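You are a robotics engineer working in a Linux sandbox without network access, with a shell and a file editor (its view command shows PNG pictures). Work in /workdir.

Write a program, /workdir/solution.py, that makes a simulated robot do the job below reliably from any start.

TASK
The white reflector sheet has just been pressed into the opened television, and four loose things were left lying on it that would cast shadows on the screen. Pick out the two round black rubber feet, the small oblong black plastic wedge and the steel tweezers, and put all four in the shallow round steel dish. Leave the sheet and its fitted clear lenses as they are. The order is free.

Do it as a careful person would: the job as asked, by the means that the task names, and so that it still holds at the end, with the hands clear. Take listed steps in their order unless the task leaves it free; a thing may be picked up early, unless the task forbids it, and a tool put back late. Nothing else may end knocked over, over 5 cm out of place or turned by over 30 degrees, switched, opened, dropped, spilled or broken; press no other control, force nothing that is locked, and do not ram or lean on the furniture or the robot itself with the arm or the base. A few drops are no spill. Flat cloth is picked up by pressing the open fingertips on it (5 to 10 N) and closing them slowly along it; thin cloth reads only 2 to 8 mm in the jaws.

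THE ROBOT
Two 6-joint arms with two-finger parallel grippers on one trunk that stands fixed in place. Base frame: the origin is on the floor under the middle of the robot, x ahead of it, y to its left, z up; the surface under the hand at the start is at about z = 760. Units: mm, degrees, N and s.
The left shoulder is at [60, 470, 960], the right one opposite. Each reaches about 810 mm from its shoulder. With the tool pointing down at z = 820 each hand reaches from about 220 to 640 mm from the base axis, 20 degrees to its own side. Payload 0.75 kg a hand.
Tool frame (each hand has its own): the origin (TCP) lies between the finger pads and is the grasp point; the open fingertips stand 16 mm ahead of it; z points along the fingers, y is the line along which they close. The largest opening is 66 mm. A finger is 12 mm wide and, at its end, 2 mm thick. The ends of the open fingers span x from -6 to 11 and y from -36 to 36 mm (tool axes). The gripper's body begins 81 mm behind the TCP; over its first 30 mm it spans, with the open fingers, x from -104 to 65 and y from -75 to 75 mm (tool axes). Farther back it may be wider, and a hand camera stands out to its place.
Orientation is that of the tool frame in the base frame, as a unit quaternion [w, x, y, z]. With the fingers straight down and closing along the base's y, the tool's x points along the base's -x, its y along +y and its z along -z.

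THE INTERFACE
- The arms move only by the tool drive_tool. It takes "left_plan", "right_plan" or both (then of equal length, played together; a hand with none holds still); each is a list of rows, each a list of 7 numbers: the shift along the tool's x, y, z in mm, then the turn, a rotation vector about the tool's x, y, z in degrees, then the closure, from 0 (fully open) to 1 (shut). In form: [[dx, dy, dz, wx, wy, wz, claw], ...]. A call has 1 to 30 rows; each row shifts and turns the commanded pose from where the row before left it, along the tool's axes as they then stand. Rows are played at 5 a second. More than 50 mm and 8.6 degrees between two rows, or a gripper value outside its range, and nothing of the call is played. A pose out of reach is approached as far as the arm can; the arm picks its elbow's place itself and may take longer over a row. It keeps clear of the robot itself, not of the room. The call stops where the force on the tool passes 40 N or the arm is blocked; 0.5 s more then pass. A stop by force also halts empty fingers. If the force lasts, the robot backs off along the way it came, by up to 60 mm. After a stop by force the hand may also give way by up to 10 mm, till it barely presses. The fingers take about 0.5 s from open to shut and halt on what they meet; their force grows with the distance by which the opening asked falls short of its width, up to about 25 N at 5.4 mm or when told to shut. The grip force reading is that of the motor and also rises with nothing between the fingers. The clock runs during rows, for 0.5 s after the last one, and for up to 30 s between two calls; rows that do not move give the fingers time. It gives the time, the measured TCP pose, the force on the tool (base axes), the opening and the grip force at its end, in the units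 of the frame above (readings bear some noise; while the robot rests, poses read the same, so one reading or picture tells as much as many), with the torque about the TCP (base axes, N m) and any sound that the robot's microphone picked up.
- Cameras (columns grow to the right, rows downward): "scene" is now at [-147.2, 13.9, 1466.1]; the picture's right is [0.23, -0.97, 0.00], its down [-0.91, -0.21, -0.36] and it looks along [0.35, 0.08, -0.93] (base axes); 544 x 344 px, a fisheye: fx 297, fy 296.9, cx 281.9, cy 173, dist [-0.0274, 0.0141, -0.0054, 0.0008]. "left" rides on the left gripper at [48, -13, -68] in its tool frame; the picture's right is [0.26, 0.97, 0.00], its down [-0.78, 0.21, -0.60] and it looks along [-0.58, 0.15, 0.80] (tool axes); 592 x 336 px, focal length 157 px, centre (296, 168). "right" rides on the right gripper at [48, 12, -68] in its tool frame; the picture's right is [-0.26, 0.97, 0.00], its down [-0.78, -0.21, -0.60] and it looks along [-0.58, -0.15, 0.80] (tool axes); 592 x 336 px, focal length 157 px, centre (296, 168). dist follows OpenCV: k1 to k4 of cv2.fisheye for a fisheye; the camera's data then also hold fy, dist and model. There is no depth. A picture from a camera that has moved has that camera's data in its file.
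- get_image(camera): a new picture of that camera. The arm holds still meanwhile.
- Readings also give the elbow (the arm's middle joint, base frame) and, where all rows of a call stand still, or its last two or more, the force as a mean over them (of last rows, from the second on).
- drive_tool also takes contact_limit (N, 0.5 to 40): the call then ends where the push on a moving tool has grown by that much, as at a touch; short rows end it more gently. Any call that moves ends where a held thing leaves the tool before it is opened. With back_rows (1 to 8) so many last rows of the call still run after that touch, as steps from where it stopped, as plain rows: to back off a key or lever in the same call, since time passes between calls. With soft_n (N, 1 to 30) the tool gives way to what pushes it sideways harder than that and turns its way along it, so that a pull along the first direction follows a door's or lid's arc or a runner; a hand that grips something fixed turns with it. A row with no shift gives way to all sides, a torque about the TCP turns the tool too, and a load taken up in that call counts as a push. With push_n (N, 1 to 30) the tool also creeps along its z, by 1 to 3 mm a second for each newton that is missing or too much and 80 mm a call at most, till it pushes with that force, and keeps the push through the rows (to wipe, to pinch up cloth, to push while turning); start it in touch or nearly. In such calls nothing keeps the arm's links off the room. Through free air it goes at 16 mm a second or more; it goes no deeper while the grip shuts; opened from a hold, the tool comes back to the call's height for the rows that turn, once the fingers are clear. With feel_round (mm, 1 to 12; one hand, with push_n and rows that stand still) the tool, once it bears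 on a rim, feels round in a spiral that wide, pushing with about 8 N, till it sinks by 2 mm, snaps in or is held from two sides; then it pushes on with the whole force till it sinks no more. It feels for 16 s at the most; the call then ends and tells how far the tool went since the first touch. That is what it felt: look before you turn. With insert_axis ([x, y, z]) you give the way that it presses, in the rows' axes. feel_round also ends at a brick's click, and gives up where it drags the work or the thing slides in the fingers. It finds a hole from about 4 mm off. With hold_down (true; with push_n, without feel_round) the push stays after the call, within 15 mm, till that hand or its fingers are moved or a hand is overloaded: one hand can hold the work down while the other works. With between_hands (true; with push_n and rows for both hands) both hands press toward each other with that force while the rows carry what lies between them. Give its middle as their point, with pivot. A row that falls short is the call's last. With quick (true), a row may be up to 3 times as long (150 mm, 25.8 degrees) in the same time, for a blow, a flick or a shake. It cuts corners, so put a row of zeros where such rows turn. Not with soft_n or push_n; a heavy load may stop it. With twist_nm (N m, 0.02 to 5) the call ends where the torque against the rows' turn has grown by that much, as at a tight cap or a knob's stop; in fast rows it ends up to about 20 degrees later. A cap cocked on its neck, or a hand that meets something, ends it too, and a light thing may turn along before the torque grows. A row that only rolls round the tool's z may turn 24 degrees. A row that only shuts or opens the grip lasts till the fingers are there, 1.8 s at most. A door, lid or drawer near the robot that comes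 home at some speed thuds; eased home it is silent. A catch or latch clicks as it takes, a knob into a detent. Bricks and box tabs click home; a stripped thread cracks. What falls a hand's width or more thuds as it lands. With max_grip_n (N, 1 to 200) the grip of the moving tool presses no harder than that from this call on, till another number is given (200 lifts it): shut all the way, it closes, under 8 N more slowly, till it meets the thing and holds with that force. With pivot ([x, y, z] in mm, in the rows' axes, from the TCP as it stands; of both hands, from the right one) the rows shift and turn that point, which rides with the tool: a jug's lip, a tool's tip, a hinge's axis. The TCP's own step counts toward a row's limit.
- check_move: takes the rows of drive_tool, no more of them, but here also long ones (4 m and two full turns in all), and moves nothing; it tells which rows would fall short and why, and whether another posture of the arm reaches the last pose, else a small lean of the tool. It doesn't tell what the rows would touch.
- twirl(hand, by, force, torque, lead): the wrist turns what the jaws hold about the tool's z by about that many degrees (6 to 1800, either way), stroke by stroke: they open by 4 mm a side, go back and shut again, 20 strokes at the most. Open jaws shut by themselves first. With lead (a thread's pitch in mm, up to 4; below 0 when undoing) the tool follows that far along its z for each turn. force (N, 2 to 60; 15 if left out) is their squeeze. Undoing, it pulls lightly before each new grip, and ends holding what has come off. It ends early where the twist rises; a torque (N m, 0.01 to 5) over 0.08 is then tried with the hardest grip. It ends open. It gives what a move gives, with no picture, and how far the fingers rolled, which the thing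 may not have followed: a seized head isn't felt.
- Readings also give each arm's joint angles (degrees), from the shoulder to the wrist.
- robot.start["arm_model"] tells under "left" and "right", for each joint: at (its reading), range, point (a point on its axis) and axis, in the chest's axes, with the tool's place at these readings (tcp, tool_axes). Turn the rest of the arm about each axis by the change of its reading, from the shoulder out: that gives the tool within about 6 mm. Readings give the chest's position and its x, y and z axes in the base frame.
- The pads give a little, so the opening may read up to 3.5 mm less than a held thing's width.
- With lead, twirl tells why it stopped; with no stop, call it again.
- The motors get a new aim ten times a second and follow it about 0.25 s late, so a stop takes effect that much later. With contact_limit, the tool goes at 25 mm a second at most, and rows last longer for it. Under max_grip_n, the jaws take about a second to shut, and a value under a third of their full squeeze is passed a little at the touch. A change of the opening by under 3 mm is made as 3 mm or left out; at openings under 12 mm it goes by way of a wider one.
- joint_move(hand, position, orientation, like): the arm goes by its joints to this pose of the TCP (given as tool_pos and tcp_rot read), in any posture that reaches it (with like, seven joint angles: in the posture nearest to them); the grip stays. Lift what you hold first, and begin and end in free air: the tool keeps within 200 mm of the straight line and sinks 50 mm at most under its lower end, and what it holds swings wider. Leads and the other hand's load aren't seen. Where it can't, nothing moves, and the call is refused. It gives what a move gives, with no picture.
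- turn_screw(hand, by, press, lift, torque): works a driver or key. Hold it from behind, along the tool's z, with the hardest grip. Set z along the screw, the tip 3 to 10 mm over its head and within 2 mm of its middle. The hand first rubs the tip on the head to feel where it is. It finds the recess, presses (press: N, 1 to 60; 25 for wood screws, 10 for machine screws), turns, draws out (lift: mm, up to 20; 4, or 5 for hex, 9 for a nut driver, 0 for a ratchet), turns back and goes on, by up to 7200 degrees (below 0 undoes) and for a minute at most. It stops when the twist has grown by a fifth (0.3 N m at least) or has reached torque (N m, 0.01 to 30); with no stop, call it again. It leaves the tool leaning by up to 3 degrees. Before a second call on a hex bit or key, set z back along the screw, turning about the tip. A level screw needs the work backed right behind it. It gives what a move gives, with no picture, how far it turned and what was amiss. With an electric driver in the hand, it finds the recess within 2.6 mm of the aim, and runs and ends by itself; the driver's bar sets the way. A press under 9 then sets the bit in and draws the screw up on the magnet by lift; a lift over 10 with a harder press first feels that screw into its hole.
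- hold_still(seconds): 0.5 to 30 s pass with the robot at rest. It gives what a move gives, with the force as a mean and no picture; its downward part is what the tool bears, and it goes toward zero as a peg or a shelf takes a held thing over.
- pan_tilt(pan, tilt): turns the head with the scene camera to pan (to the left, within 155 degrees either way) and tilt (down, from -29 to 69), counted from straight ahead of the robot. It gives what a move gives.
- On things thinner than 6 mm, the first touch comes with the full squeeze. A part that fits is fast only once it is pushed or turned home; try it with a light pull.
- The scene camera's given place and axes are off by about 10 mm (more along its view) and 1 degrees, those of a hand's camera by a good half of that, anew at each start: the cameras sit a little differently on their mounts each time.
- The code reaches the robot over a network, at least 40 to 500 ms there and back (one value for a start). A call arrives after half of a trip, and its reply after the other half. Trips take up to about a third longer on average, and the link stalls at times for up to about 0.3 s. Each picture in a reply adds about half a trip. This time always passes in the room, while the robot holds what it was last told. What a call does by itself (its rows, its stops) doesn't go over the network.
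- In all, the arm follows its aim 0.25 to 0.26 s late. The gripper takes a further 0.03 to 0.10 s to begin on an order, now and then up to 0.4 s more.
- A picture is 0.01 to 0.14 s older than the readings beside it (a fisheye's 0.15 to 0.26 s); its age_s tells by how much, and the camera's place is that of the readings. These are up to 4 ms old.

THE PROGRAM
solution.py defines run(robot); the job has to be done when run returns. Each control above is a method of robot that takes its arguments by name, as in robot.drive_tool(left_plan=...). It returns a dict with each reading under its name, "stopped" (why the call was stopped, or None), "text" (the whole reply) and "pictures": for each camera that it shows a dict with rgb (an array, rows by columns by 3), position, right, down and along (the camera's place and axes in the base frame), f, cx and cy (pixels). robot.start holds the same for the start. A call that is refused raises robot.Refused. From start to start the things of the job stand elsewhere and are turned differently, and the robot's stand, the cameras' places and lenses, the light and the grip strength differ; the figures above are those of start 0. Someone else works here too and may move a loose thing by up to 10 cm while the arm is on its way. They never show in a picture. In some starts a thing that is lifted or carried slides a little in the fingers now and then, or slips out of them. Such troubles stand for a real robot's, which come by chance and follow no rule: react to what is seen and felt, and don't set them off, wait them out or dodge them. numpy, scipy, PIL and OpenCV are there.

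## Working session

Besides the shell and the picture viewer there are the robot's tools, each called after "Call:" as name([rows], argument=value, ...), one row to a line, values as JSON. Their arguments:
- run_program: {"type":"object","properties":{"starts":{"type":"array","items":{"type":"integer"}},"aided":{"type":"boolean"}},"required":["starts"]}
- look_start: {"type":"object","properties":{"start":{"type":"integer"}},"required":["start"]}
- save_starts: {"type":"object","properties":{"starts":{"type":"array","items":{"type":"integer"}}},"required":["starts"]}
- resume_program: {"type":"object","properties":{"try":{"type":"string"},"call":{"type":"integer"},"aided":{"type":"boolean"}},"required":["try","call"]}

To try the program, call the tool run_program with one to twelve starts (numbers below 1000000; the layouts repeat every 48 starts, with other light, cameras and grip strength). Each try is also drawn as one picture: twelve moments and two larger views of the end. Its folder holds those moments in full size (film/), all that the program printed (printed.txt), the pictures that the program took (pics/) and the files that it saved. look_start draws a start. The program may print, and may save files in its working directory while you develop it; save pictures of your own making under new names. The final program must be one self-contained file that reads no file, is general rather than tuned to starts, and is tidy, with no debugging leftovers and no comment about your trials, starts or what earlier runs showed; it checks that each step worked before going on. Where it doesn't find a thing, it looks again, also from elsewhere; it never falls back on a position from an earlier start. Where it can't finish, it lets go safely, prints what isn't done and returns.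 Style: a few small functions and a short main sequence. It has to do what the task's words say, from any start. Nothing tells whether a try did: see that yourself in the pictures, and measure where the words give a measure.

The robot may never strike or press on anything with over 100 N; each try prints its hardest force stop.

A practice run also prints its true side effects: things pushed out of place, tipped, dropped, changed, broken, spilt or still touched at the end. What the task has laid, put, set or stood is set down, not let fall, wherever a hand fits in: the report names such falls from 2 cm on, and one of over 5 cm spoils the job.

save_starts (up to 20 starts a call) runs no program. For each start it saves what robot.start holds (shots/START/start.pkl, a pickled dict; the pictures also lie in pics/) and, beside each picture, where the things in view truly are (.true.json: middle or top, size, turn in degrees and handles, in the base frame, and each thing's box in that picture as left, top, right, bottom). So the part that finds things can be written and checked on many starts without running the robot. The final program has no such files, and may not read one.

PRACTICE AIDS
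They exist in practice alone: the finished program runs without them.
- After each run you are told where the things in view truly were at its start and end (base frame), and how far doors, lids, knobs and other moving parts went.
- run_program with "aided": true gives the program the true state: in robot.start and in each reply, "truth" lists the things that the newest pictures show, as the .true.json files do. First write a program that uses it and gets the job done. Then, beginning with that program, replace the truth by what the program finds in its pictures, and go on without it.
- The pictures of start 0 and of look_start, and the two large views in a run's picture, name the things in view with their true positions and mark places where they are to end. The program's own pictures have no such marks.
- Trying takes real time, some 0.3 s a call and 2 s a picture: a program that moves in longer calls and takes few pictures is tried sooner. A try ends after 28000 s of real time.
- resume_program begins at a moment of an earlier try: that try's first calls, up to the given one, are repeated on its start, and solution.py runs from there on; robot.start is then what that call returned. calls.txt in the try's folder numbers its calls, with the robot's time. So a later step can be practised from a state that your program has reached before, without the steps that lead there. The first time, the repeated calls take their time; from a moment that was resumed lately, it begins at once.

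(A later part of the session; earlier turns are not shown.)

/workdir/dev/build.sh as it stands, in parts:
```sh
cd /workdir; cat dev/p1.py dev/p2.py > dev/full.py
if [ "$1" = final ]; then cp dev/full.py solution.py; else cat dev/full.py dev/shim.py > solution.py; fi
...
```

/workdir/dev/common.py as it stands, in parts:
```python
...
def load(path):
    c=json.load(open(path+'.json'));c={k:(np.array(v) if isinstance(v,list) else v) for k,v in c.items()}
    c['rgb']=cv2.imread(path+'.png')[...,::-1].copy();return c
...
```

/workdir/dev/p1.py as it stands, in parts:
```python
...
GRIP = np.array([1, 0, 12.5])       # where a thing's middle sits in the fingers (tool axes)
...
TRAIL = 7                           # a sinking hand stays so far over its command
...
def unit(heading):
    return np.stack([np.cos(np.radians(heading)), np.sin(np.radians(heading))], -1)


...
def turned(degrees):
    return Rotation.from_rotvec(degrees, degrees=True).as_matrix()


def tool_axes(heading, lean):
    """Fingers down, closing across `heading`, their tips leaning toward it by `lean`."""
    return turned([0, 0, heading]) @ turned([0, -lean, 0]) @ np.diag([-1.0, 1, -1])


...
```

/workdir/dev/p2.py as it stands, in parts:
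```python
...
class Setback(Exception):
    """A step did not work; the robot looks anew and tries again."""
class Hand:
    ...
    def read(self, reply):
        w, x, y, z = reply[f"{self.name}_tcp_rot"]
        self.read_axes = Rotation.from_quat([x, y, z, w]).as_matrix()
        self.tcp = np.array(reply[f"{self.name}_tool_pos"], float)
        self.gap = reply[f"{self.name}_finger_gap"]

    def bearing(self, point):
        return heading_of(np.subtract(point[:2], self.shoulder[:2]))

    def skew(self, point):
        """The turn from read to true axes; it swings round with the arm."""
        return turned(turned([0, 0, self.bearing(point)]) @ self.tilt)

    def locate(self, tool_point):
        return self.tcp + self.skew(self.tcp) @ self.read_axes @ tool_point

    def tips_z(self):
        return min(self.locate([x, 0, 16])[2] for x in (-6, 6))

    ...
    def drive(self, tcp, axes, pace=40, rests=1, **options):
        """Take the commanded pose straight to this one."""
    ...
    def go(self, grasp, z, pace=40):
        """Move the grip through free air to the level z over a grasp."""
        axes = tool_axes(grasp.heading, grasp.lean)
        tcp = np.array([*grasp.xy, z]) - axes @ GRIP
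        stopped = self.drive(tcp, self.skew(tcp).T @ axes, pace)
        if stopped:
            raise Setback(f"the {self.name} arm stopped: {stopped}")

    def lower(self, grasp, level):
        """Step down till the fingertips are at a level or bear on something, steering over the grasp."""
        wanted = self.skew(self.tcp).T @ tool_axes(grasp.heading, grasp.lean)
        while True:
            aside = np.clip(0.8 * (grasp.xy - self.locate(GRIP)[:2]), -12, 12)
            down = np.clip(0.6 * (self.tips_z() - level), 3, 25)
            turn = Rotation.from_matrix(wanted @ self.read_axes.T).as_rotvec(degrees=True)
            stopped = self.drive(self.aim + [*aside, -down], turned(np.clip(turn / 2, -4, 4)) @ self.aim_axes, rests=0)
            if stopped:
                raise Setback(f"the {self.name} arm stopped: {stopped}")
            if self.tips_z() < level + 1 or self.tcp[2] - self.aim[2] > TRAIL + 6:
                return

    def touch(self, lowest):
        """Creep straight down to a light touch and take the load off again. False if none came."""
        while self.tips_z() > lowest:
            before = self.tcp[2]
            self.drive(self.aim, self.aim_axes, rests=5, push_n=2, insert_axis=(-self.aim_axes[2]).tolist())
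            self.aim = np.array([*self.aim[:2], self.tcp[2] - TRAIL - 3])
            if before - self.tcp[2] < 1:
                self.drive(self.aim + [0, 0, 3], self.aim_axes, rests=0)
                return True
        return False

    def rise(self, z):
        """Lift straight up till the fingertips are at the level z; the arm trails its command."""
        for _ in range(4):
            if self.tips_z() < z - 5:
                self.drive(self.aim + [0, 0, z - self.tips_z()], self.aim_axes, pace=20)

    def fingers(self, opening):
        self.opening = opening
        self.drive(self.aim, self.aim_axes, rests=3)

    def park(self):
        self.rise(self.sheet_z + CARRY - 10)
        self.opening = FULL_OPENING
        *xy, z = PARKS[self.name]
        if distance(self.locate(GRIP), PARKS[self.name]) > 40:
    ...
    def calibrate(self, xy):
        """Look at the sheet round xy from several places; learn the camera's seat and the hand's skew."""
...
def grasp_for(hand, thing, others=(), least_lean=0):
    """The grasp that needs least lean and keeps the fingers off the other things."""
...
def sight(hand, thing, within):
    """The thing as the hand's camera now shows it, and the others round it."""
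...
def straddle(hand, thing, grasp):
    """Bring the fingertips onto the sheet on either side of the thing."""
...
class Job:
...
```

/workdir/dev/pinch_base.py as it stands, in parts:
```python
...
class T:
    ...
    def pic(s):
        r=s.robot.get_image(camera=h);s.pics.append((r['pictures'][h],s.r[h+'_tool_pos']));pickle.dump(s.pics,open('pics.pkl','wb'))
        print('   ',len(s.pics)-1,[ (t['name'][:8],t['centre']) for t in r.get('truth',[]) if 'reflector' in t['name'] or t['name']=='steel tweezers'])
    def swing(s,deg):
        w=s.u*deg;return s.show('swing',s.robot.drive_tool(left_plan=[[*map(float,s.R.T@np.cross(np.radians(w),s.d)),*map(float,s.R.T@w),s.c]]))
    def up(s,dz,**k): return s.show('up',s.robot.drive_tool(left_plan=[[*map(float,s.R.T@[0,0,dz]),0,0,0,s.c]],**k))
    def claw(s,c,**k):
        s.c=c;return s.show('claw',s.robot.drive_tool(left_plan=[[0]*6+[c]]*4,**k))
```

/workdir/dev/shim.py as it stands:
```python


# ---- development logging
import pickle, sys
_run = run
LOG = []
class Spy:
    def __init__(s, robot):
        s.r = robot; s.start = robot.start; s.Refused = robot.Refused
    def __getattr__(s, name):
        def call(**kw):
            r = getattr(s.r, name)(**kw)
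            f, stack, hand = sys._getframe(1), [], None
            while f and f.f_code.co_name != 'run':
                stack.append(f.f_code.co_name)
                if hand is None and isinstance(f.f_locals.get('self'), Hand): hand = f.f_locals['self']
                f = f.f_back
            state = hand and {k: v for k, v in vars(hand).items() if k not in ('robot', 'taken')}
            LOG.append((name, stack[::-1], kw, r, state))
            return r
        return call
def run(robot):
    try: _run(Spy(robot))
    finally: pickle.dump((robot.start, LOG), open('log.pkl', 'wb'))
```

View /workdir/dev/m.png

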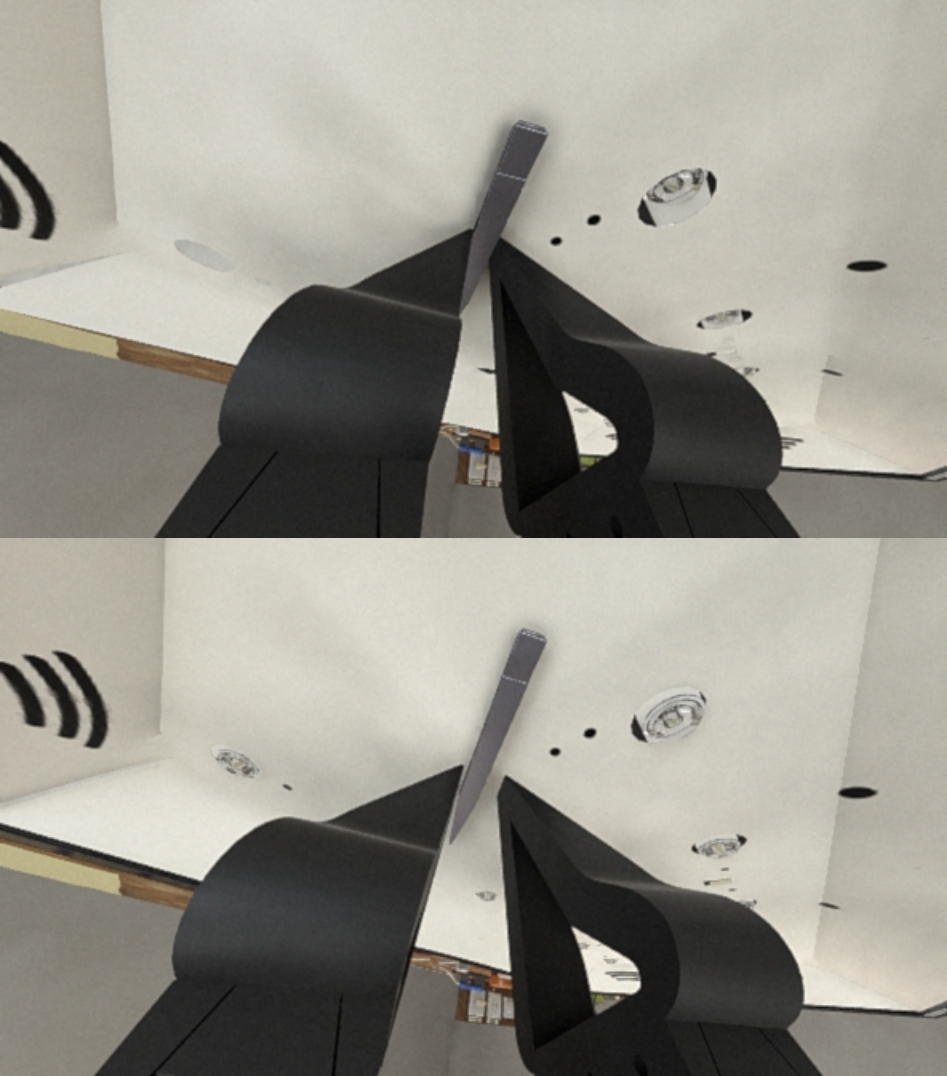

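View /workdir/runs/013_start14/film.png

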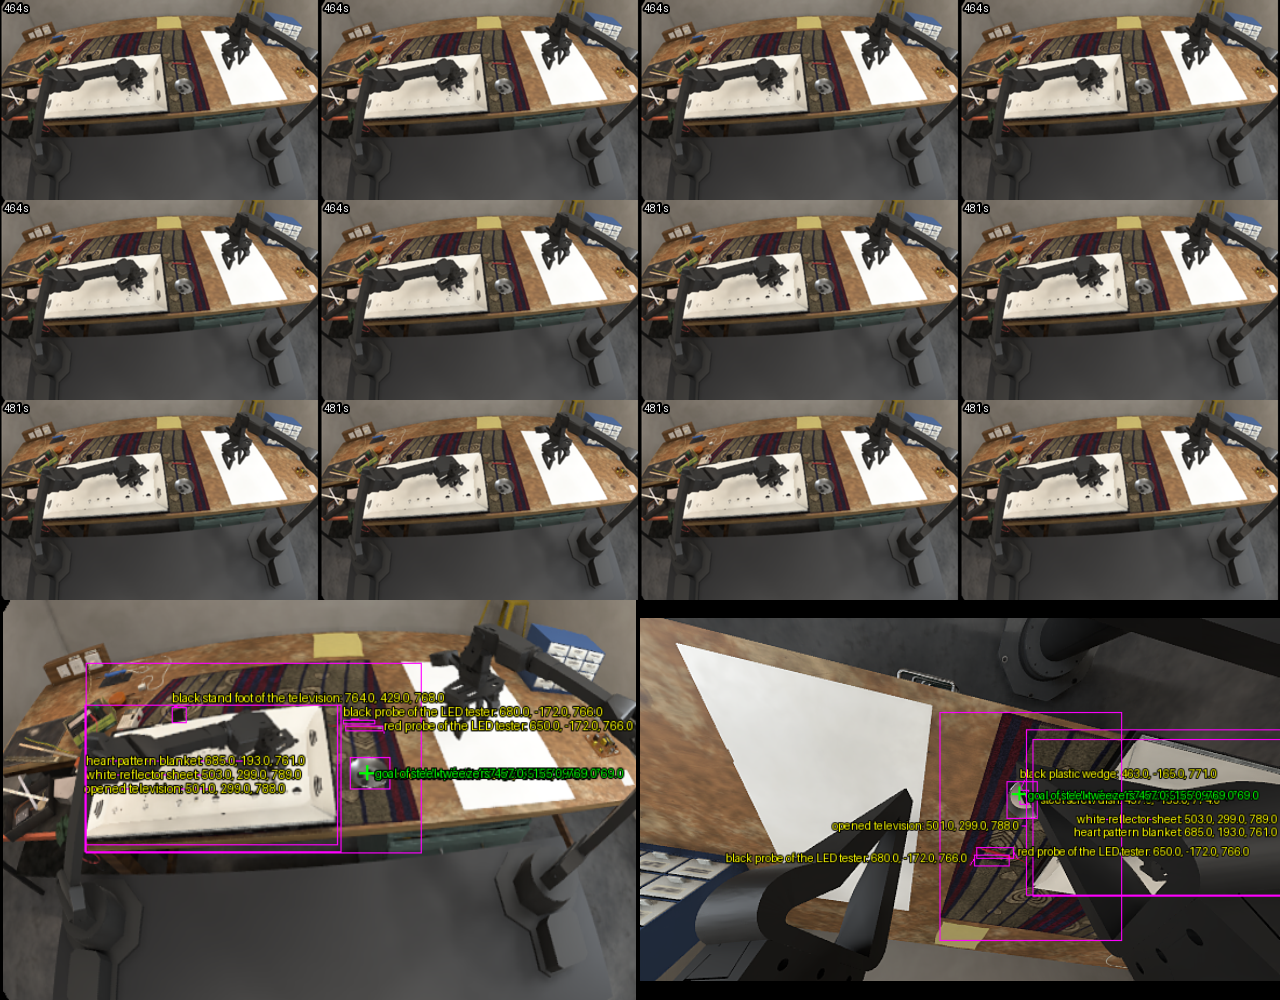

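```bash
cd /workdir; cat dev/pinch_base.py > solution.py; cat >> solution.py <<'EOF'
def run(robot):
    t=T(robot)
    def show(tag,r): t.r=r;return r
    t.show=show
    def truth():
        r=robot.get_image(camera=h);return [ x['centre'] for x in r.get('truth',[]) if 'reflector' in x['name'] or x['name']=='steel tweezers']
    def to(z):
        tr=[]
        for k in range(40):
            if t.z()<z+.5: break
            t.swing(-np.degrees(np.clip(.5*(t.z()-z),1,6)/540));tr.append(round(float(t.z()),1))
        return tr
    t.swing(4.5)
    for z in (4.5,4,3.5,3,2.5,2,1.5):
        tr=to(z);t.swing(.4)
        a=t.z();t.claw(1);b=t.z();g=t.r[h+'_finger_gap'];p=t.r[h+'_tool_pos']
        t.swing(4.5);print(z,tr,'closed at %.1f %.1f'%(a,b),p,'gap',g,'up %.1f'%t.z(),t.r[h+'_finger_gap'],truth())
        to(z);t.swing(.4);t.claw(.6);t.swing(4.5)
EOF
```

```text
(no output)
```

Call:
resume_program(try="runs/007_start14", call=387, aided=true)

```text
start 14: the program ran to its end; ended at 632 s after 192 calls; force stops 0; side effects: none; picture: runs/014_start14/film.png
truly, at the start (base frame, mm): black plastic wedge middle [491.0, 50.0, 777.0], turned -84.0 degrees; steel screw dish middle [479.0, -139.0, 774.0], turned -96.0 degrees; rubber foot middle [500.0, 140.0, 775.0], turned -89.0 degrees; steel tweezers middle [489.0, 192.0, 773.0], turned -4.0 degrees; sprung leg of the steel tweezers middle [488.0, 192.0, 776.0], turned to 3.4 degrees (shut 0.0, open 4.0); white reflector sheet middle [501.0, 299.0, 782.0], its own corners [[301.0, 648.0, 809.0], [301.0, -48.0, 809.0], [702.0, -48.0, 808.0], [702.0, 648.0, 808.0]], 100% lying open; opened television middle [500.0, 298.0, 788.0], turned -90.0 degrees
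truly, at the end (base frame, mm): black plastic wedge middle [463.0, -165.0, 771.0], turned 42.0 degrees; steel screw dish middle [457.0, -155.0, 774.0], turned -100.0 degrees; steel tweezers middle [505.0, 102.0, 775.0], turned 35.0 degrees; sprung leg of the steel tweezers middle [505.0, 102.0, 778.0], turned to 3.4 degrees (shut 0.0, open 4.0); white reflector sheet middle [503.0, 298.0, 783.0], its own corners [[301.0, 646.0, 809.0], [305.0, -50.0, 808.0], [705.0, -48.0, 810.0], [701.0, 648.0, 808.0]], 100% lying open; opened television middle [501.0, 298.0, 788.0], turned -90.0 degrees; heart pattern blanket middle [685.0, 193.0, 761.0], its own corners [[310.0, 683.0, 761.0], [310.0, -265.0, 761.0], [1060.0, -265.0, 761.0], [1060.0, 532.0, 761.0]], 100% lying open; red probe of the LED tester middle [650.0, -172.0, 766.0], turned -98.0 degrees; black probe of the LED tester middle [680.0, -172.0, 766.0], turned -98.0 degrees; black stand foot of the television middle [764.0, 429.0, 768.0], turned -164.0 degrees
truly, parts that move: sprung leg of the steel tweezers turns from 0 (shut) to 4 (open) degrees: 3.4 at the start, 2.5 to 3.6 on the way, 3.4 at the end
start [461.4, 111.1, 790.6] [-0.3, -0.6, 4.2] 31.8 0.3 None [44.9, 0.0, 73.9, -11.6, 55.8]
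4.5 [18.4, 18.6, 19.2, 17.0, 10.5, 9.8, 5.4, 4.4] closed at 4.4 4.2 [464.3, 108.8, 794.8] gap 0.0 up 25.7 0.0 [[485.0, 115.0, 776.0], [502.0, 300.0, 783.0]]
4 [25.0, 25.9, 26.3, 23.9, 19.6, 12.5, 10.1, 4.4] closed at 4.6 4.4 [466.7, 105.9, 795.0] gap 8.8 up 19.8 8.8 [[491.0, 111.0, 793.0], [505.0, 297.0, 790.0]]
3.5 [26.1, 26.1, 26.0, 25.5, 18.2, 14.3, 10.4, 3.6] closed at 3.5 3.1 [469.3, 103.3, 793.7] gap 8.9 up 18.5 8.9 [[491.0, 108.0, 792.0], [504.0, 297.0, 789.0]]
3 [27.0, 27.1, 27.1, 27.0, 20.9, 13.7, 11.1, 5.4, 4.9, 3.6, 3.3] closed at 3.2 2.5 [472.5, 102.4, 793.1] gap 8.9 up 13.7 8.9 [[494.0, 109.0, 787.0], [504.0, 297.0, 787.0]]
2.5 [29.5, 30.2, 28.2, 27.2, 22.3, 15.9, 9.2, 5.1, 3.5, 3.0, 3.1, 2.9] closed at 2.8 2.3 [476.1, 97.8, 792.9] gap 8.8 up 15.0 8.8 [[502.0, 106.0, 789.0], [504.0, 297.0, 788.0]]
2 [21.4, 22.2, 22.2, 22.0, 15.9, 12.7, 5.4, 5.0, 4.3, 0.9] closed at 0.8 0.7 [478.3, 95.6, 791.3] gap 8.8 up 13.1 8.8 [[503.0, 104.0, 787.0], [503.0, 297.0, 787.0]]
1.5 [25.4, 25.6, 25.6, 24.9, 19.0, 15.4, 10.6, 2.9, 2.7, 1.3] closed at 1.8 1.8 [482.1, 91.9, 792.4] gap 8.5 up 14.9 8.5 [[508.0, 100.0, 786.0], [504.0, 297.0, 787.0]]
```

```bash
cd /workdir; cat dev/pinch_base.py > solution.py; cat >> solution.py <<'EOF'
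def run(robot):
    t=T(robot)
    t.swing(4.5);t.up(25);t.claw(0)
    ax=t.R.T@[0,0,1]
    f=t.R.T@np.array([np.cos(.57),np.sin(.57),0])
    robot.drive_tool(left_plan=[[*map(float,f*25),0,0,0,0]]*2);t.pic()
    robot.drive_tool(left_plan=[[0,0,0,*map(float,ax*-8),0]]*10);t.pic()
    robot.drive_tool(left_plan=[[-20,0,0,0,0,0,0]]*1);t.pic()
    robot.drive_tool(left_plan=[[-20,0,0,0,0,0,0]]*1);t.pic()
EOF
```

```text
(no output)
```

Call:
resume_program(try="runs/007_start14", call=387, aided=true)

```text
start 14: the program ran to its end; ended at 474 s after 11 calls; force stops 0; side effects: none; picture: runs/015_start14/film.png
truly, at the start (base frame, mm): black plastic wedge middle [491.0, 50.0, 777.0], turned -84.0 degrees; steel screw dish middle [479.0, -139.0, 774.0], turned -96.0 degrees; rubber foot middle [500.0, 140.0, 775.0], turned -89.0 degrees; steel tweezers middle [489.0, 192.0, 773.0], turned -4.0 degrees; sprung leg of the steel tweezers middle [488.0, 192.0, 776.0], turned to 3.4 degrees (shut 0.0, open 4.0); white reflector sheet middle [501.0, 299.0, 782.0], its own corners [[301.0, 648.0, 809.0], [301.0, -48.0, 809.0], [702.0, -48.0, 808.0], [702.0, 648.0, 808.0]], 100% lying open; opened television middle [500.0, 298.0, 788.0], turned -90.0 degrees
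truly, at the end (base frame, mm): black plastic wedge middle [463.0, -165.0, 771.0], turned 42.0 degrees; steel screw dish middle [457.0, -155.0, 774.0], turned -100.0 degrees; rubber foot middle [435.0, -142.0, 770.0], turned -95.0 degrees; sprung leg of the steel tweezers middle [483.0, 117.0, 777.0], turned to 3.4 degrees (shut 0.0, open 4.0); heart pattern blanket middle [685.0, 193.0, 761.0], its own corners [[310.0, 683.0, 761.0], [310.0, -265.0, 761.0], [1060.0, -265.0, 761.0], [1060.0, 532.0, 761.0]], 100% lying open; white reflector sheet middle [501.0, 300.0, 783.0], its own corners [[301.0, 648.0, 809.0], [302.0, -48.0, 809.0], [702.0, -47.0, 808.0], [702.0, 648.0, 808.0]], 100% lying open; opened television middle [501.0, 299.0, 788.0], turned -90.0 degrees; red probe of the LED tester middle [650.0, -172.0, 766.0], turned -98.0 degrees; black probe of the LED tester middle [680.0, -172.0, 766.0], turned -98.0 degrees
truly, parts that move: sprung leg of the steel tweezers turns from 0 (shut) to 4 (open) degrees: 3.4 at the start, 3.4 to 3.4 on the way, 3.4 at the end
start [461.4, 111.1, 790.6] [-0.3, -0.6, 4.2] 31.8 0.3 None [44.9, 0.0, 73.9, -11.6, 55.8]
swing [465.1, 108.5, 807.5] [0.6, 1.2, -7.8] 31.6 0.0 None [43.1, 0.0, 73.7, -11.7, 56.2]
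up [465.7, 109.6, 833.7] [-0.2, 0.7, -7.3] 31.6 0.0 None [40.6, 0.0, 73.2, -11.5, 59.0]
claw [465.8, 109.3, 834.8] [2.3, -0.4, -7.9] 65.6 0.1 None [40.5, 0.0, 73.1, -11.5, 59.2]
    0 [('steel tw', [483.0, 117.0, 774.0]), ('white re', [501.0, 300.0, 783.0])]
    1 [('steel tw', [483.0, 117.0, 774.0]), ('white re', [501.0, 300.0, 783.0])]
    2 [('steel tw', [483.0, 117.0, 774.0]), ('white re', [501.0, 300.0, 783.0])]
    3 [('white re', [501.0, 300.0, 783.0])]
```

```bash
cd /workdir; python3 - <<'EOF'
import pickle,cv2,numpy as np
P=pickle.load(open('/workdir/runs/015_start14/pics.pkl','rb'))
I=[cv2.resize(p[0]['rgb'][20:220,120:470,::-1],None,fx=2.4,fy=2.4,interpolation=cv2.INTER_CUBIC) for p in P]
cv2.imwrite('/workdir/dev/m.png',np.vstack([np.hstack(I[:2]),np.hstack(I[2:])]))
EOF
```

```text
(no output)
```

View /workdir/dev/m.png

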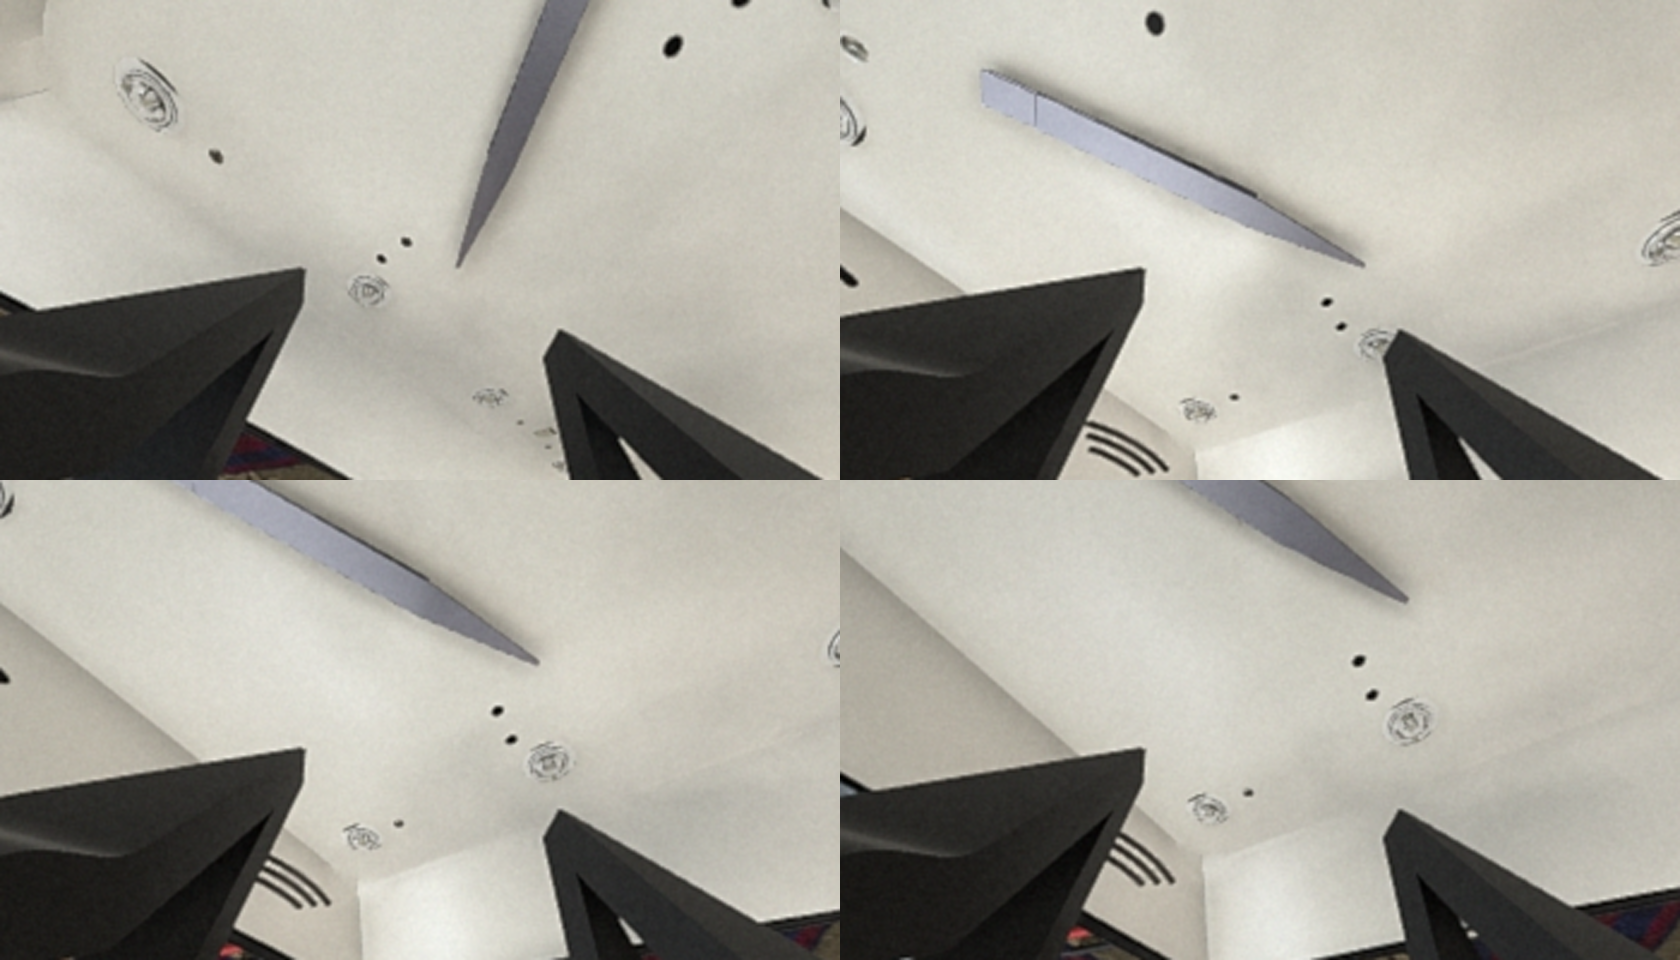

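```bash
cd /workdir; sed -n '345,392p' runs/007_start14/calls.txt | cut -c1-260; sed -n '66,80p' runs/007_start14/calls.txt | cut -c1-260; cat runs/007_start14/printed.txt | tail -30
```

```text
345 417.5 s drive_tool
346 418.3 s drive_tool
347 419.1 s drive_tool
348 419.9 s drive_tool
349 420.1 s get_image
350 421.2 s drive_tool
351 422.0 s drive_tool
352 423.8 s drive_tool
353 425.6 s drive_tool
354 426.4 s drive_tool
355 426.6 s get_image
356 428.3 s drive_tool
357 429.9 s drive_tool
358 431.1 s drive_tool
359 432.7 s drive_tool
360 433.6 s drive_tool
361 434.5 s drive_tool
362 435.3 s drive_tool
363 436.1 s drive_tool
364 437.0 s drive_tool
365 438.9 s drive_tool
366 440.7 s drive_tool
367 441.6 s drive_tool
368 443.0 s drive_tool
369 444.6 s drive_tool
370 445.8 s drive_tool
371 446.0 s get_image
372 448.6 s drive_tool
373 448.8 s get_image
374 451.8 s drive_tool
375 451.9 s get_image
376 453.0 s drive_tool
377 453.1 s get_image
378 454.5 s drive_tool
379 455.4 s drive_tool
380 456.2 s drive_tool
381 457.0 s drive_tool
382 457.1 s get_image
383 458.1 s drive_tool
384 459.9 s drive_tool
385 461.7 s drive_tool
386 463.5 s drive_tool
387 464.3 s drive_tool
388 464.5 s get_image
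389 466.4 s drive_tool
390 468.0 s drive_tool
391 469.2 s drive_tool
392 470.4 s drive_tool
66 76.2 s drive_tool
67 77.0 s drive_tool
68 77.1 s get_image
69 78.0 s drive_tool
70 78.8 s drive_tool
71 80.6 s drive_tool
72 82.4 s drive_tool
73 83.3 s drive_tool
74 83.4 s get_image
75 89.7 s drive_tool
76 91.3 s drive_tool
77 92.5 s drive_tool
78 94.7 s drive_tool
79 94.8 s get_image
80 96.7 s drive_tool
dish 0.62 [ 479. -140.] 3.0
dish 0.45 [ 484. -144.] 0.0
dish 0.61 [ 476. -144.] 3.0
dish 0.55 [ 480. -147.] 0.0
dish 0.64 [ 475. -149.] 3.0
dish 0.4 [ 478. -154.] 0.0
dish 0.53 [ 470. -151.] 6.0
dish 0.34 [ 480. -164.] 3.0
dish 0.6 [ 466. -152.] 6.0
dish 0.3 [ 475. -164.] 3.0
dish 0.58 [ 462. -153.] 6.0
dish 0.35 [ 471. -166.] 3.0
the tweezers did not come down in the dish
the foot is not where it was
the foot is not where it was
the foot is not where it was
['wedge', 'foot', 'foot']
Traceback (most recent call last):
  File "solution.py", line 617, in run
    finally: pickle.dump((robot.start, LOG), open('log.pkl', 'wb'))
             ~~~~~~~~~~~^^^^^^^^^^^^^^^^^^^^^^^^^^^^^^^^^^^^^^^^^^^
_pickle.PicklingError: Can't pickle <class '<run_path>.Grasp'>: import of module '<run_path>' failed
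```

```bash
cd /workdir; cat dev/pinch_base.py > solution.py; cat >> solution.py <<'EOF'
def run(robot):
    t=T(robot)
    def show(tag,r): t.r=r;return r
    t.show=show
    def truth():
        r=robot.get_image(camera=h);t.pics.append((r['pictures'][h],t.r[h+'_tool_pos']));pickle.dump(t.pics,open('pics.pkl','wb'))
        return [ (x['centre'],x.get('tilt')) for x in r.get('truth',[]) if 'reflector' in x['name'] or x['name']=='steel tweezers']
    def to(z):
        for k in range(40):
            if t.z()<z+1: break
            e=np.clip(.6*(t.p-t.r[h+'_tool_pos']),-4,4);e[2]=-np.clip(.5*(t.z()-z),1.5,15)
            t.r=robot.drive_tool(left_plan=[[*map(float,t.R.T@e),0,0,0,t.c]])
    def pitch(a): # positive: tips down
        t.r=robot.drive_tool(left_plan=[[0,0,0,0,a,0,t.c],[0]*6+[t.c]])
    t.claw(1);t.swing(4.5);print('first',t.z(),t.r[h+'_finger_gap'],truth())
    for z,a in ((5,0),(10,0),(10,4),(15,4),(20,4),(40,4),(70,4)):
        t.up(min(z+5,45));t.up(max(z-40,0));pitch(a);to(z);b=t.z();tr=truth()
        t.claw(.4);pitch(-a);t.up(5);t2=truth();to(.5);t.claw(1);t.swing(4.5)
        print(z,a,'released at %.1f'%b,tr,'lies',t2,'gap',t.r[h+'_finger_gap'],'up %.1f'%t.z(),truth())
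EOF
```

```text
(no output)
```

Call:
resume_program(try="runs/007_start14", call=354, aided=true)

```text
start 14: the program ran to its end; ended at 813 s after 462 calls; force stops 15, the hardest at 77 N; side effects: stand foot was pushed out of place; television was pushed out of place; screw dish was pushed out of place; reflector sheet was pushed out of place; reflector sheet is still touched; picture: runs/016_start14/film.png
truly, at the start (base frame, mm): black plastic wedge middle [491.0, 50.0, 777.0], turned -84.0 degrees; steel screw dish middle [479.0, -139.0, 774.0], turned -96.0 degrees; rubber foot middle [500.0, 140.0, 775.0], turned -89.0 degrees; steel tweezers middle [489.0, 192.0, 773.0], turned -4.0 degrees; sprung leg of the steel tweezers middle [488.0, 192.0, 776.0], turned to 3.4 degrees (shut 0.0, open 4.0); white reflector sheet middle [501.0, 299.0, 782.0], its own corners [[301.0, 648.0, 809.0], [301.0, -48.0, 809.0], [702.0, -48.0, 808.0], [702.0, 648.0, 808.0]], 100% lying open; opened television middle [500.0, 298.0, 788.0], turned -90.0 degrees
truly, at the end (base frame, mm): black plastic wedge middle [486.0, -219.0, 771.0], turned 4.0 degrees; steel screw dish middle [487.0, -210.0, 774.0], turned -139.0 degrees; rubber foot middle [502.0, -191.0, 770.0], turned -118.0 degrees; rubber foot middle [479.0, -183.0, 770.0], turned -133.0 degrees; steel tweezers middle [658.0, -21.0, 777.0], turned -29.0 degrees; sprung leg of the steel tweezers middle [658.0, -21.0, 774.0], turned to 3.3 degrees (shut 0.0, open 4.0); red probe of the LED tester middle [707.0, -136.0, 766.0], turned -151.0 degrees; black probe of the LED tester middle [726.0, -137.0, 766.0], turned -152.0 degrees; opened television middle [582.0, 218.0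, 788.0], turned -78.0 degrees; white reflector sheet middle [582.0, 220.0, 782.0], its own corners [[313.0, 519.0, 809.0], [460.0, -161.0, 809.0], [851.0, -77.0, 808.0], [705.0, 604.0, 808.0]], 100% lying open; heart pattern blanket middle [687.0, 190.0, 761.0], its own corners [[326.0, 674.0, 761.0], [313.0, -263.0, 761.0], [1061.0, -262.0, 761.0], [1044.0, 531.0, 761.0]], 100% lying open
truly, parts that move: sprung leg of the steel tweezers turns from 0 (shut) to 4 (open) degrees: 3.4 at the start, 3.2 to 3.4 on the way, 3.3 at the end
start [481.8, 61.9, 792.6] [2.0, -1.5, 5.1] 32.2 0.5 None [55.2, 0.0, 52.5, 0.4, 66.4]
first 17.699999999999932 8.8 [([502.0, 60.0, 790.0], 2), ([502.0, 298.0, 783.0], None)]
5 0 released at 4.9 [([497.0, 63.0, 777.0], 3), ([502.0, 298.0, 783.0], None)] lies [([497.0, 63.0, 773.0], 1), ([502.0, 298.0, 782.0], None)] gap 0.0 up 36.6 [([502.0, 58.0, 773.0], 1), ([503.0, 293.0, 782.0], None)]
10 0 released at 9.5 [([502.0, 58.0, 773.0], 1), ([503.0, 293.0, 782.0], None)] lies [([502.0, 58.0, 773.0], 1), ([503.0, 293.0, 782.0], None)] gap 0.0 up 42.0 [([545.0, 26.0, 777.0], 177), ([522.0, 275.0, 783.0], None)]
10 4 released at 7.9 [([522.0, 275.0, 783.0], None)] lies [([546.0, 30.0, 777.0], 176), ([522.0, 279.0, 783.0], None)] gap 0.0 up 33.6 [([600.0, -3.0, 777.0], 177), ([551.0, 245.0, 783.0], None)]
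15 4 released at 28.4 [([602.0, -5.0, 777.0], 176), ([553.0, 243.0, 783.0], None)] lies [([599.0, -3.0, 776.0], 176), ([551.0, 246.0, 783.0], None)] gap 0.0 up 34.8 [([599.0, -3.0, 777.0], 176), ([551.0, 246.0, 783.0], None)]
20 4 released at 34.5 [([663.0, -24.0, 781.0], 175), ([585.0, 217.0, 785.0], None)] lies [([659.0, -23.0, 777.0], 177), ([583.0, 219.0, 782.0], None)] gap 0.0 up 37.9 [([656.0, -21.0, 777.0], 177), ([581.0, 221.0, 782.0], None)]
40 4 released at 36.1 [([657.0, -21.0, 777.0], 177), ([581.0, 220.0, 782.0], None)] lies [([656.0, -21.0, 777.0], 177), ([581.0, 220.0, 782.0], None)] gap 0.0 up 43.6 [([659.0, -22.0, 777.0], 177), ([582.0, 220.0, 782.0], None)]
70 4 released at 49.4 [([659.0, -22.0, 777.0], 177), ([582.0, 220.0, 782.0], None)] lies [([659.0, -22.0, 777.0], 177), ([582.0, 220.0, 782.0], None)] gap 0.0 up 48.2 [([658.0, -21.0, 777.0], 177), ([582.0, 220.0, 782.0], None)]
```

```bash
cd /workdir; ls runs/007_start0/pics | grep png | tr '\n' ' '; echo; cat runs/007_start0/printed.txt | head -20; cat dev/montage.py
```

```text
000_left.png 000_right.png 000_scene.png 005_scene.png 007_right.png 009_right.png 012_right.png 014_right.png 016_right.png 019_scene.png 021_right.png 023_right.png 029_right.png 036_right.png 043_right.png 056_right.png 061_right.png 063_scene.png 065_right.png 067_right.png 072_right.png 080_right.png 086_right.png 098_right.png 103_right.png 105_scene.png 107_left.png 109_left.png 112_left.png 114_left.png 116_left.png 118_left.png 121_left.png 126_left.png 133_left.png 152_left.png 154_scene.png 156_right.png 158_right.png 164_right.png 170_right.png 176_right.png 188_right.png 193_right.png 205_right.png 209_right.png 221_right.png 238_right.png 240_scene.png 242_right.png 244_right.png 249_right.png 256_right.png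 261_right.png 273_right.png 277_right.png 289_right.png 293_right.png 305_right.png 321_right.png 324_scene.png 326_right.png 328_right.png 333_right.png 339_right.png 345_right.png 356_right.png 361_right.png 371_right.png 375_right.png 387_right.png 404_right.png 406_scene.png 408_right.png 410_right.png 415_right.png 421_right.png 427_right.png 438_right.png 442_right.png 444_scene.png 446_left.png 448_left.png 453_left.png 460_left.png 478_left.png 480_scene.png 482_right.png 484_right.png 489_right.png 495_right.png 500_right.png 512_right.png 516_right.png 518_scene.png 
dish 0.67 [ 465. -276.] 3.0
dish 0.46 [ 466. -275.] 0.0
dish 0.72 [ 464. -276.] 3.0
dish 0.48 [ 466. -275.] 0.0
dish 0.74 [ 464. -275.] 3.0
dish 0.37 [ 465. -275.] 3.0
dish 0.82 [ 462. -277.] 3.0
dish 0.36 [ 462. -278.] 3.0
dish 0.82 [ 459. -280.] 3.0
dish 0.37 [ 459. -280.] 3.0
the foot did not come down in the dish
dish 0.75 [ 461. -281.] 3.0
dish 0.37 [ 461. -281.] 3.0
dish 0.81 [ 459. -283.] 3.0
dish 0.37 [ 461. -283.] 0.0
dish 0.81 [ 457. -284.] 3.0
dish 0.37 [ 456. -285.] 3.0
the foot did not come down in the dish
dish 0.75 [ 454. -287.] 3.0
dish 0.37 [ 454. -286.] 3.0
import sys,cv2,numpy as np
out,cols,scale=sys.argv[1],int(sys.argv[2]),float(sys.argv[3])
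ims=[]
for f in sys.argv[4:]:
    im=cv2.imread(f); o=np.zeros((344,592,3),np.uint8); im=im[:344,:592]; o[:im.shape[0],:im.shape[1]]=im
    o=cv2.resize(o,None,fx=scale,fy=scale,interpolation=cv2.INTER_CUBIC)
    cv2.putText(o,f.split('/')[-1],(3,14),0,0.5,(0,255,0),1);ims.append(o)
while len(ims)%cols: ims.append(np.zeros_like(ims[0]))
cv2.imwrite(out,np.vstack([np.hstack(ims[i:i+cols]) for i in range(0,len(ims),cols)]))
```

```bash
cd /workdir/runs/007_start0/pics; python3 /workdir/dev/montage.py /workdir/dev/m.png 3 1 043_right.png 061_right.png 103_right.png 442_right.png 512_right.png 516_right.png 005_scene.png 518_scene.png 500_right.png
```

```text
(no output)
```

View /workdir/dev/m.png

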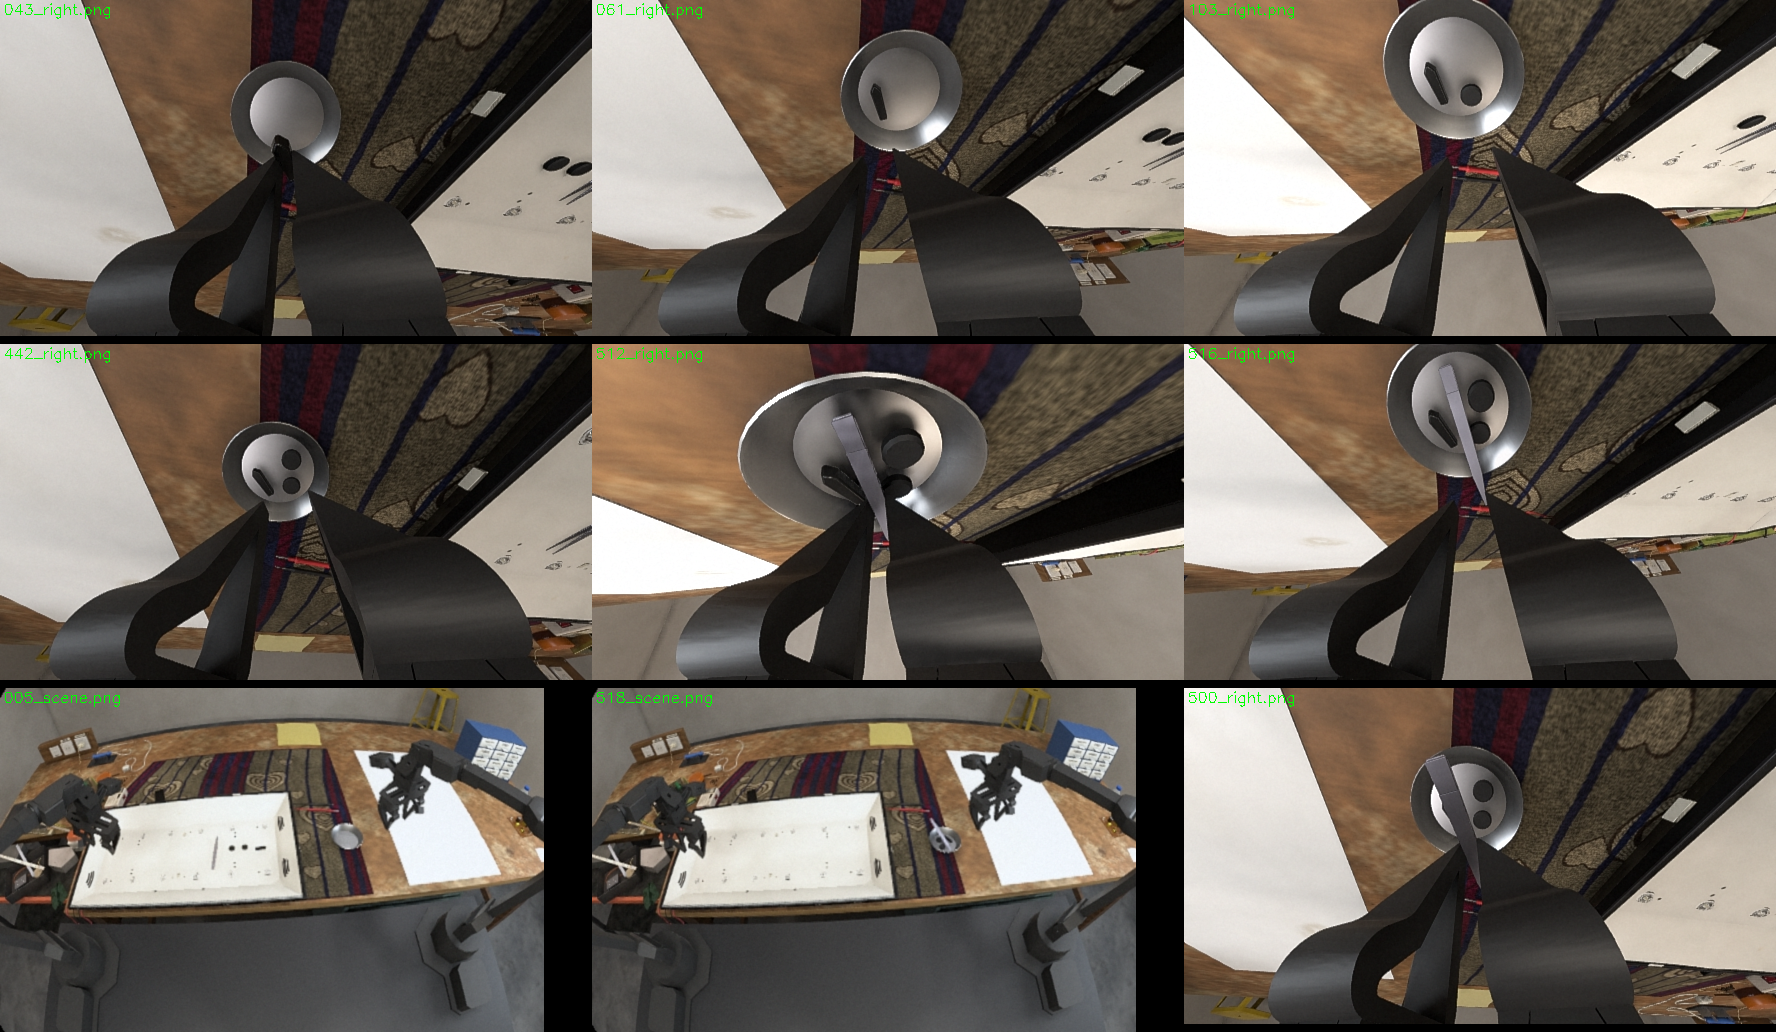

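```bash
cd /workdir; python3 - <<'EOF'
s=open('dev/p2.py').read()
def rep(a,b):
    global s
    assert s.count(a)==1,(s.count(a),a)
    s=s.replace(a,b)
rep('''        self.gap = reply[f"{self.name}_finger_gap"]
''','''        self.gap, self.load = reply[f"{self.name}_finger_gap"], reply[f"{self.name}_force"][2]
''')
a=s.index('    def lower(self');b=s.index('    def fingers(self')
s=s[:a]+'''    def lower(self, grasp, level):
        """Step down till the fingertips are at a level or bear on something, steering over the grasp."""
        wanted = self.skew(self.tcp).T @ tool_axes(grasp.heading, grasp.lean)
        while self.tips_z() > level + 1:
            aside = np.clip(0.8 * (grasp.xy - self.locate(GRIP)[:2]), -12, 12)
            xy = np.clip(self.aim[:2] + aside, self.tcp[:2] - 30, self.tcp[:2] + 30)
            z = self.aim[2] - np.clip(0.6 * (self.tips_z() - level), 3, 25)
            turn = Rotation.from_matrix(wanted @ self.read_axes.T).as_rotvec(degrees=True)
            stopped = self.drive(np.array([*xy, z]), turned(np.clip(turn / 2, -4, 4)) @ self.aim_axes, rests=0)
            if stopped:
                raise Setback(f"the {self.name} arm stopped: {stopped}")
            if self.tcp[2] - self.aim[2] > TRAIL + (6 if self.tips_z() < level + 12 else 14):
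                return

    def touch(self, lowest):
        """Creep straight down to a light touch and take the load off again. False if none came."""
        before = (np.inf, 0)
        for _ in range(15):
            self.drive(self.aim, self.aim_axes, rests=5, push_n=2, insert_axis=(-self.aim_axes[2]).tolist())
            self.aim = np.array([*self.aim[:2], self.tcp[2] - TRAIL - 3])
            if self.tips_z() < lowest:
                break
            if before[0] - self.tcp[2] < 1 and self.load - before[1] < 1.5:
                self.drive(self.aim + [0, 0, 3], self.aim_axes, rests=0)
                return True
            before = (self.tcp[2], self.load)
        return False

    def rise(self, z):
        """Lift the fingertips to the level z. The shoulder leads, or the wrist would drag them inward."""
        if self.tips_z() < z - 5 and self.load > 0:
            swing = turned([*3.5 * unit(self.bearing(self.tcp) - 90), 0])
            self.drive(self.shoulder + swing @ (self.aim - self.shoulder), swing @ self.aim_axes, rests=0)
        for _ in range(4):
            if self.tips_z() < z - 5:
                self.drive(self.aim + [0, 0, z - self.tips_z()], self.aim_axes, pace=20)

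'''+s[b:]
open('dev/p2.py','w').write(s)
EOF
cat > dev/exp_drop.py <<'EOF'

def run(robot):
    job = Job(robot); left = job.left
    survey = job.survey()
    thing = [t for t in survey.things if t.kind == 'tweezers'][0]
    thing = [t for t in left.calibrate(thing.xy) if t.kind == 'tweezers'][0]
    def truth():
        r = robot.get_image(camera='left')
        return [(x['centre'][2], x.get('tilt')) for x in r.get('truth', []) if 'reflector' in x['name'] or x['name'] == 'steel tweezers']
    which = int(abs(robot.start['left_tool_pos'][0]) * 10) % 2
    trials = [(6, 0), (12, 0), (12, -4), (20, -4), (40, -4), (75, 0), (75, -10), ('touch', 4), ('touch', 0), ('touch', -4)]
    last = None
    for z, pitch in trials + [(None, None)]:
        left.go(grasp_for(left, thing), left.sheet_z + 90)
        thing, _ = sight(left, thing, 60)
        grasp = grasp_for(left, thing, least_lean=10)
        left.go(grasp, left.sheet_z + 60)
        left.opening = 32
        grasp = straddle(left, thing, grasp)
        left.fingers(0); left.rise(left.sheet_z + 25)
        tr = truth(); print('after', last, 'gap', left.gap, 'tips %.1f' % (left.tips_z() - left.sheet_z), tr)
        if z is None or tr[-1][0] > 785: break
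        g = grasp._replace(lean=grasp.lean + pitch)
        left.rise(left.sheet_z + 75); left.go(g, left.sheet_z + 90)
        if z == 'touch': left.lower(g, left.sheet_z + 12); left.touch(left.sheet_z - 15)
        else: left.lower(g, left.sheet_z + z)
        last = (z, pitch, round(left.tips_z() - left.sheet_z, 1), truth())
        left.fingers(20); left.rise(left.sheet_z + 75); left.opening = 66
EOF
cat dev/p1.py dev/p2.py dev/exp_drop.py dev/shim.py > solution.py
```

```text
(no output)
```

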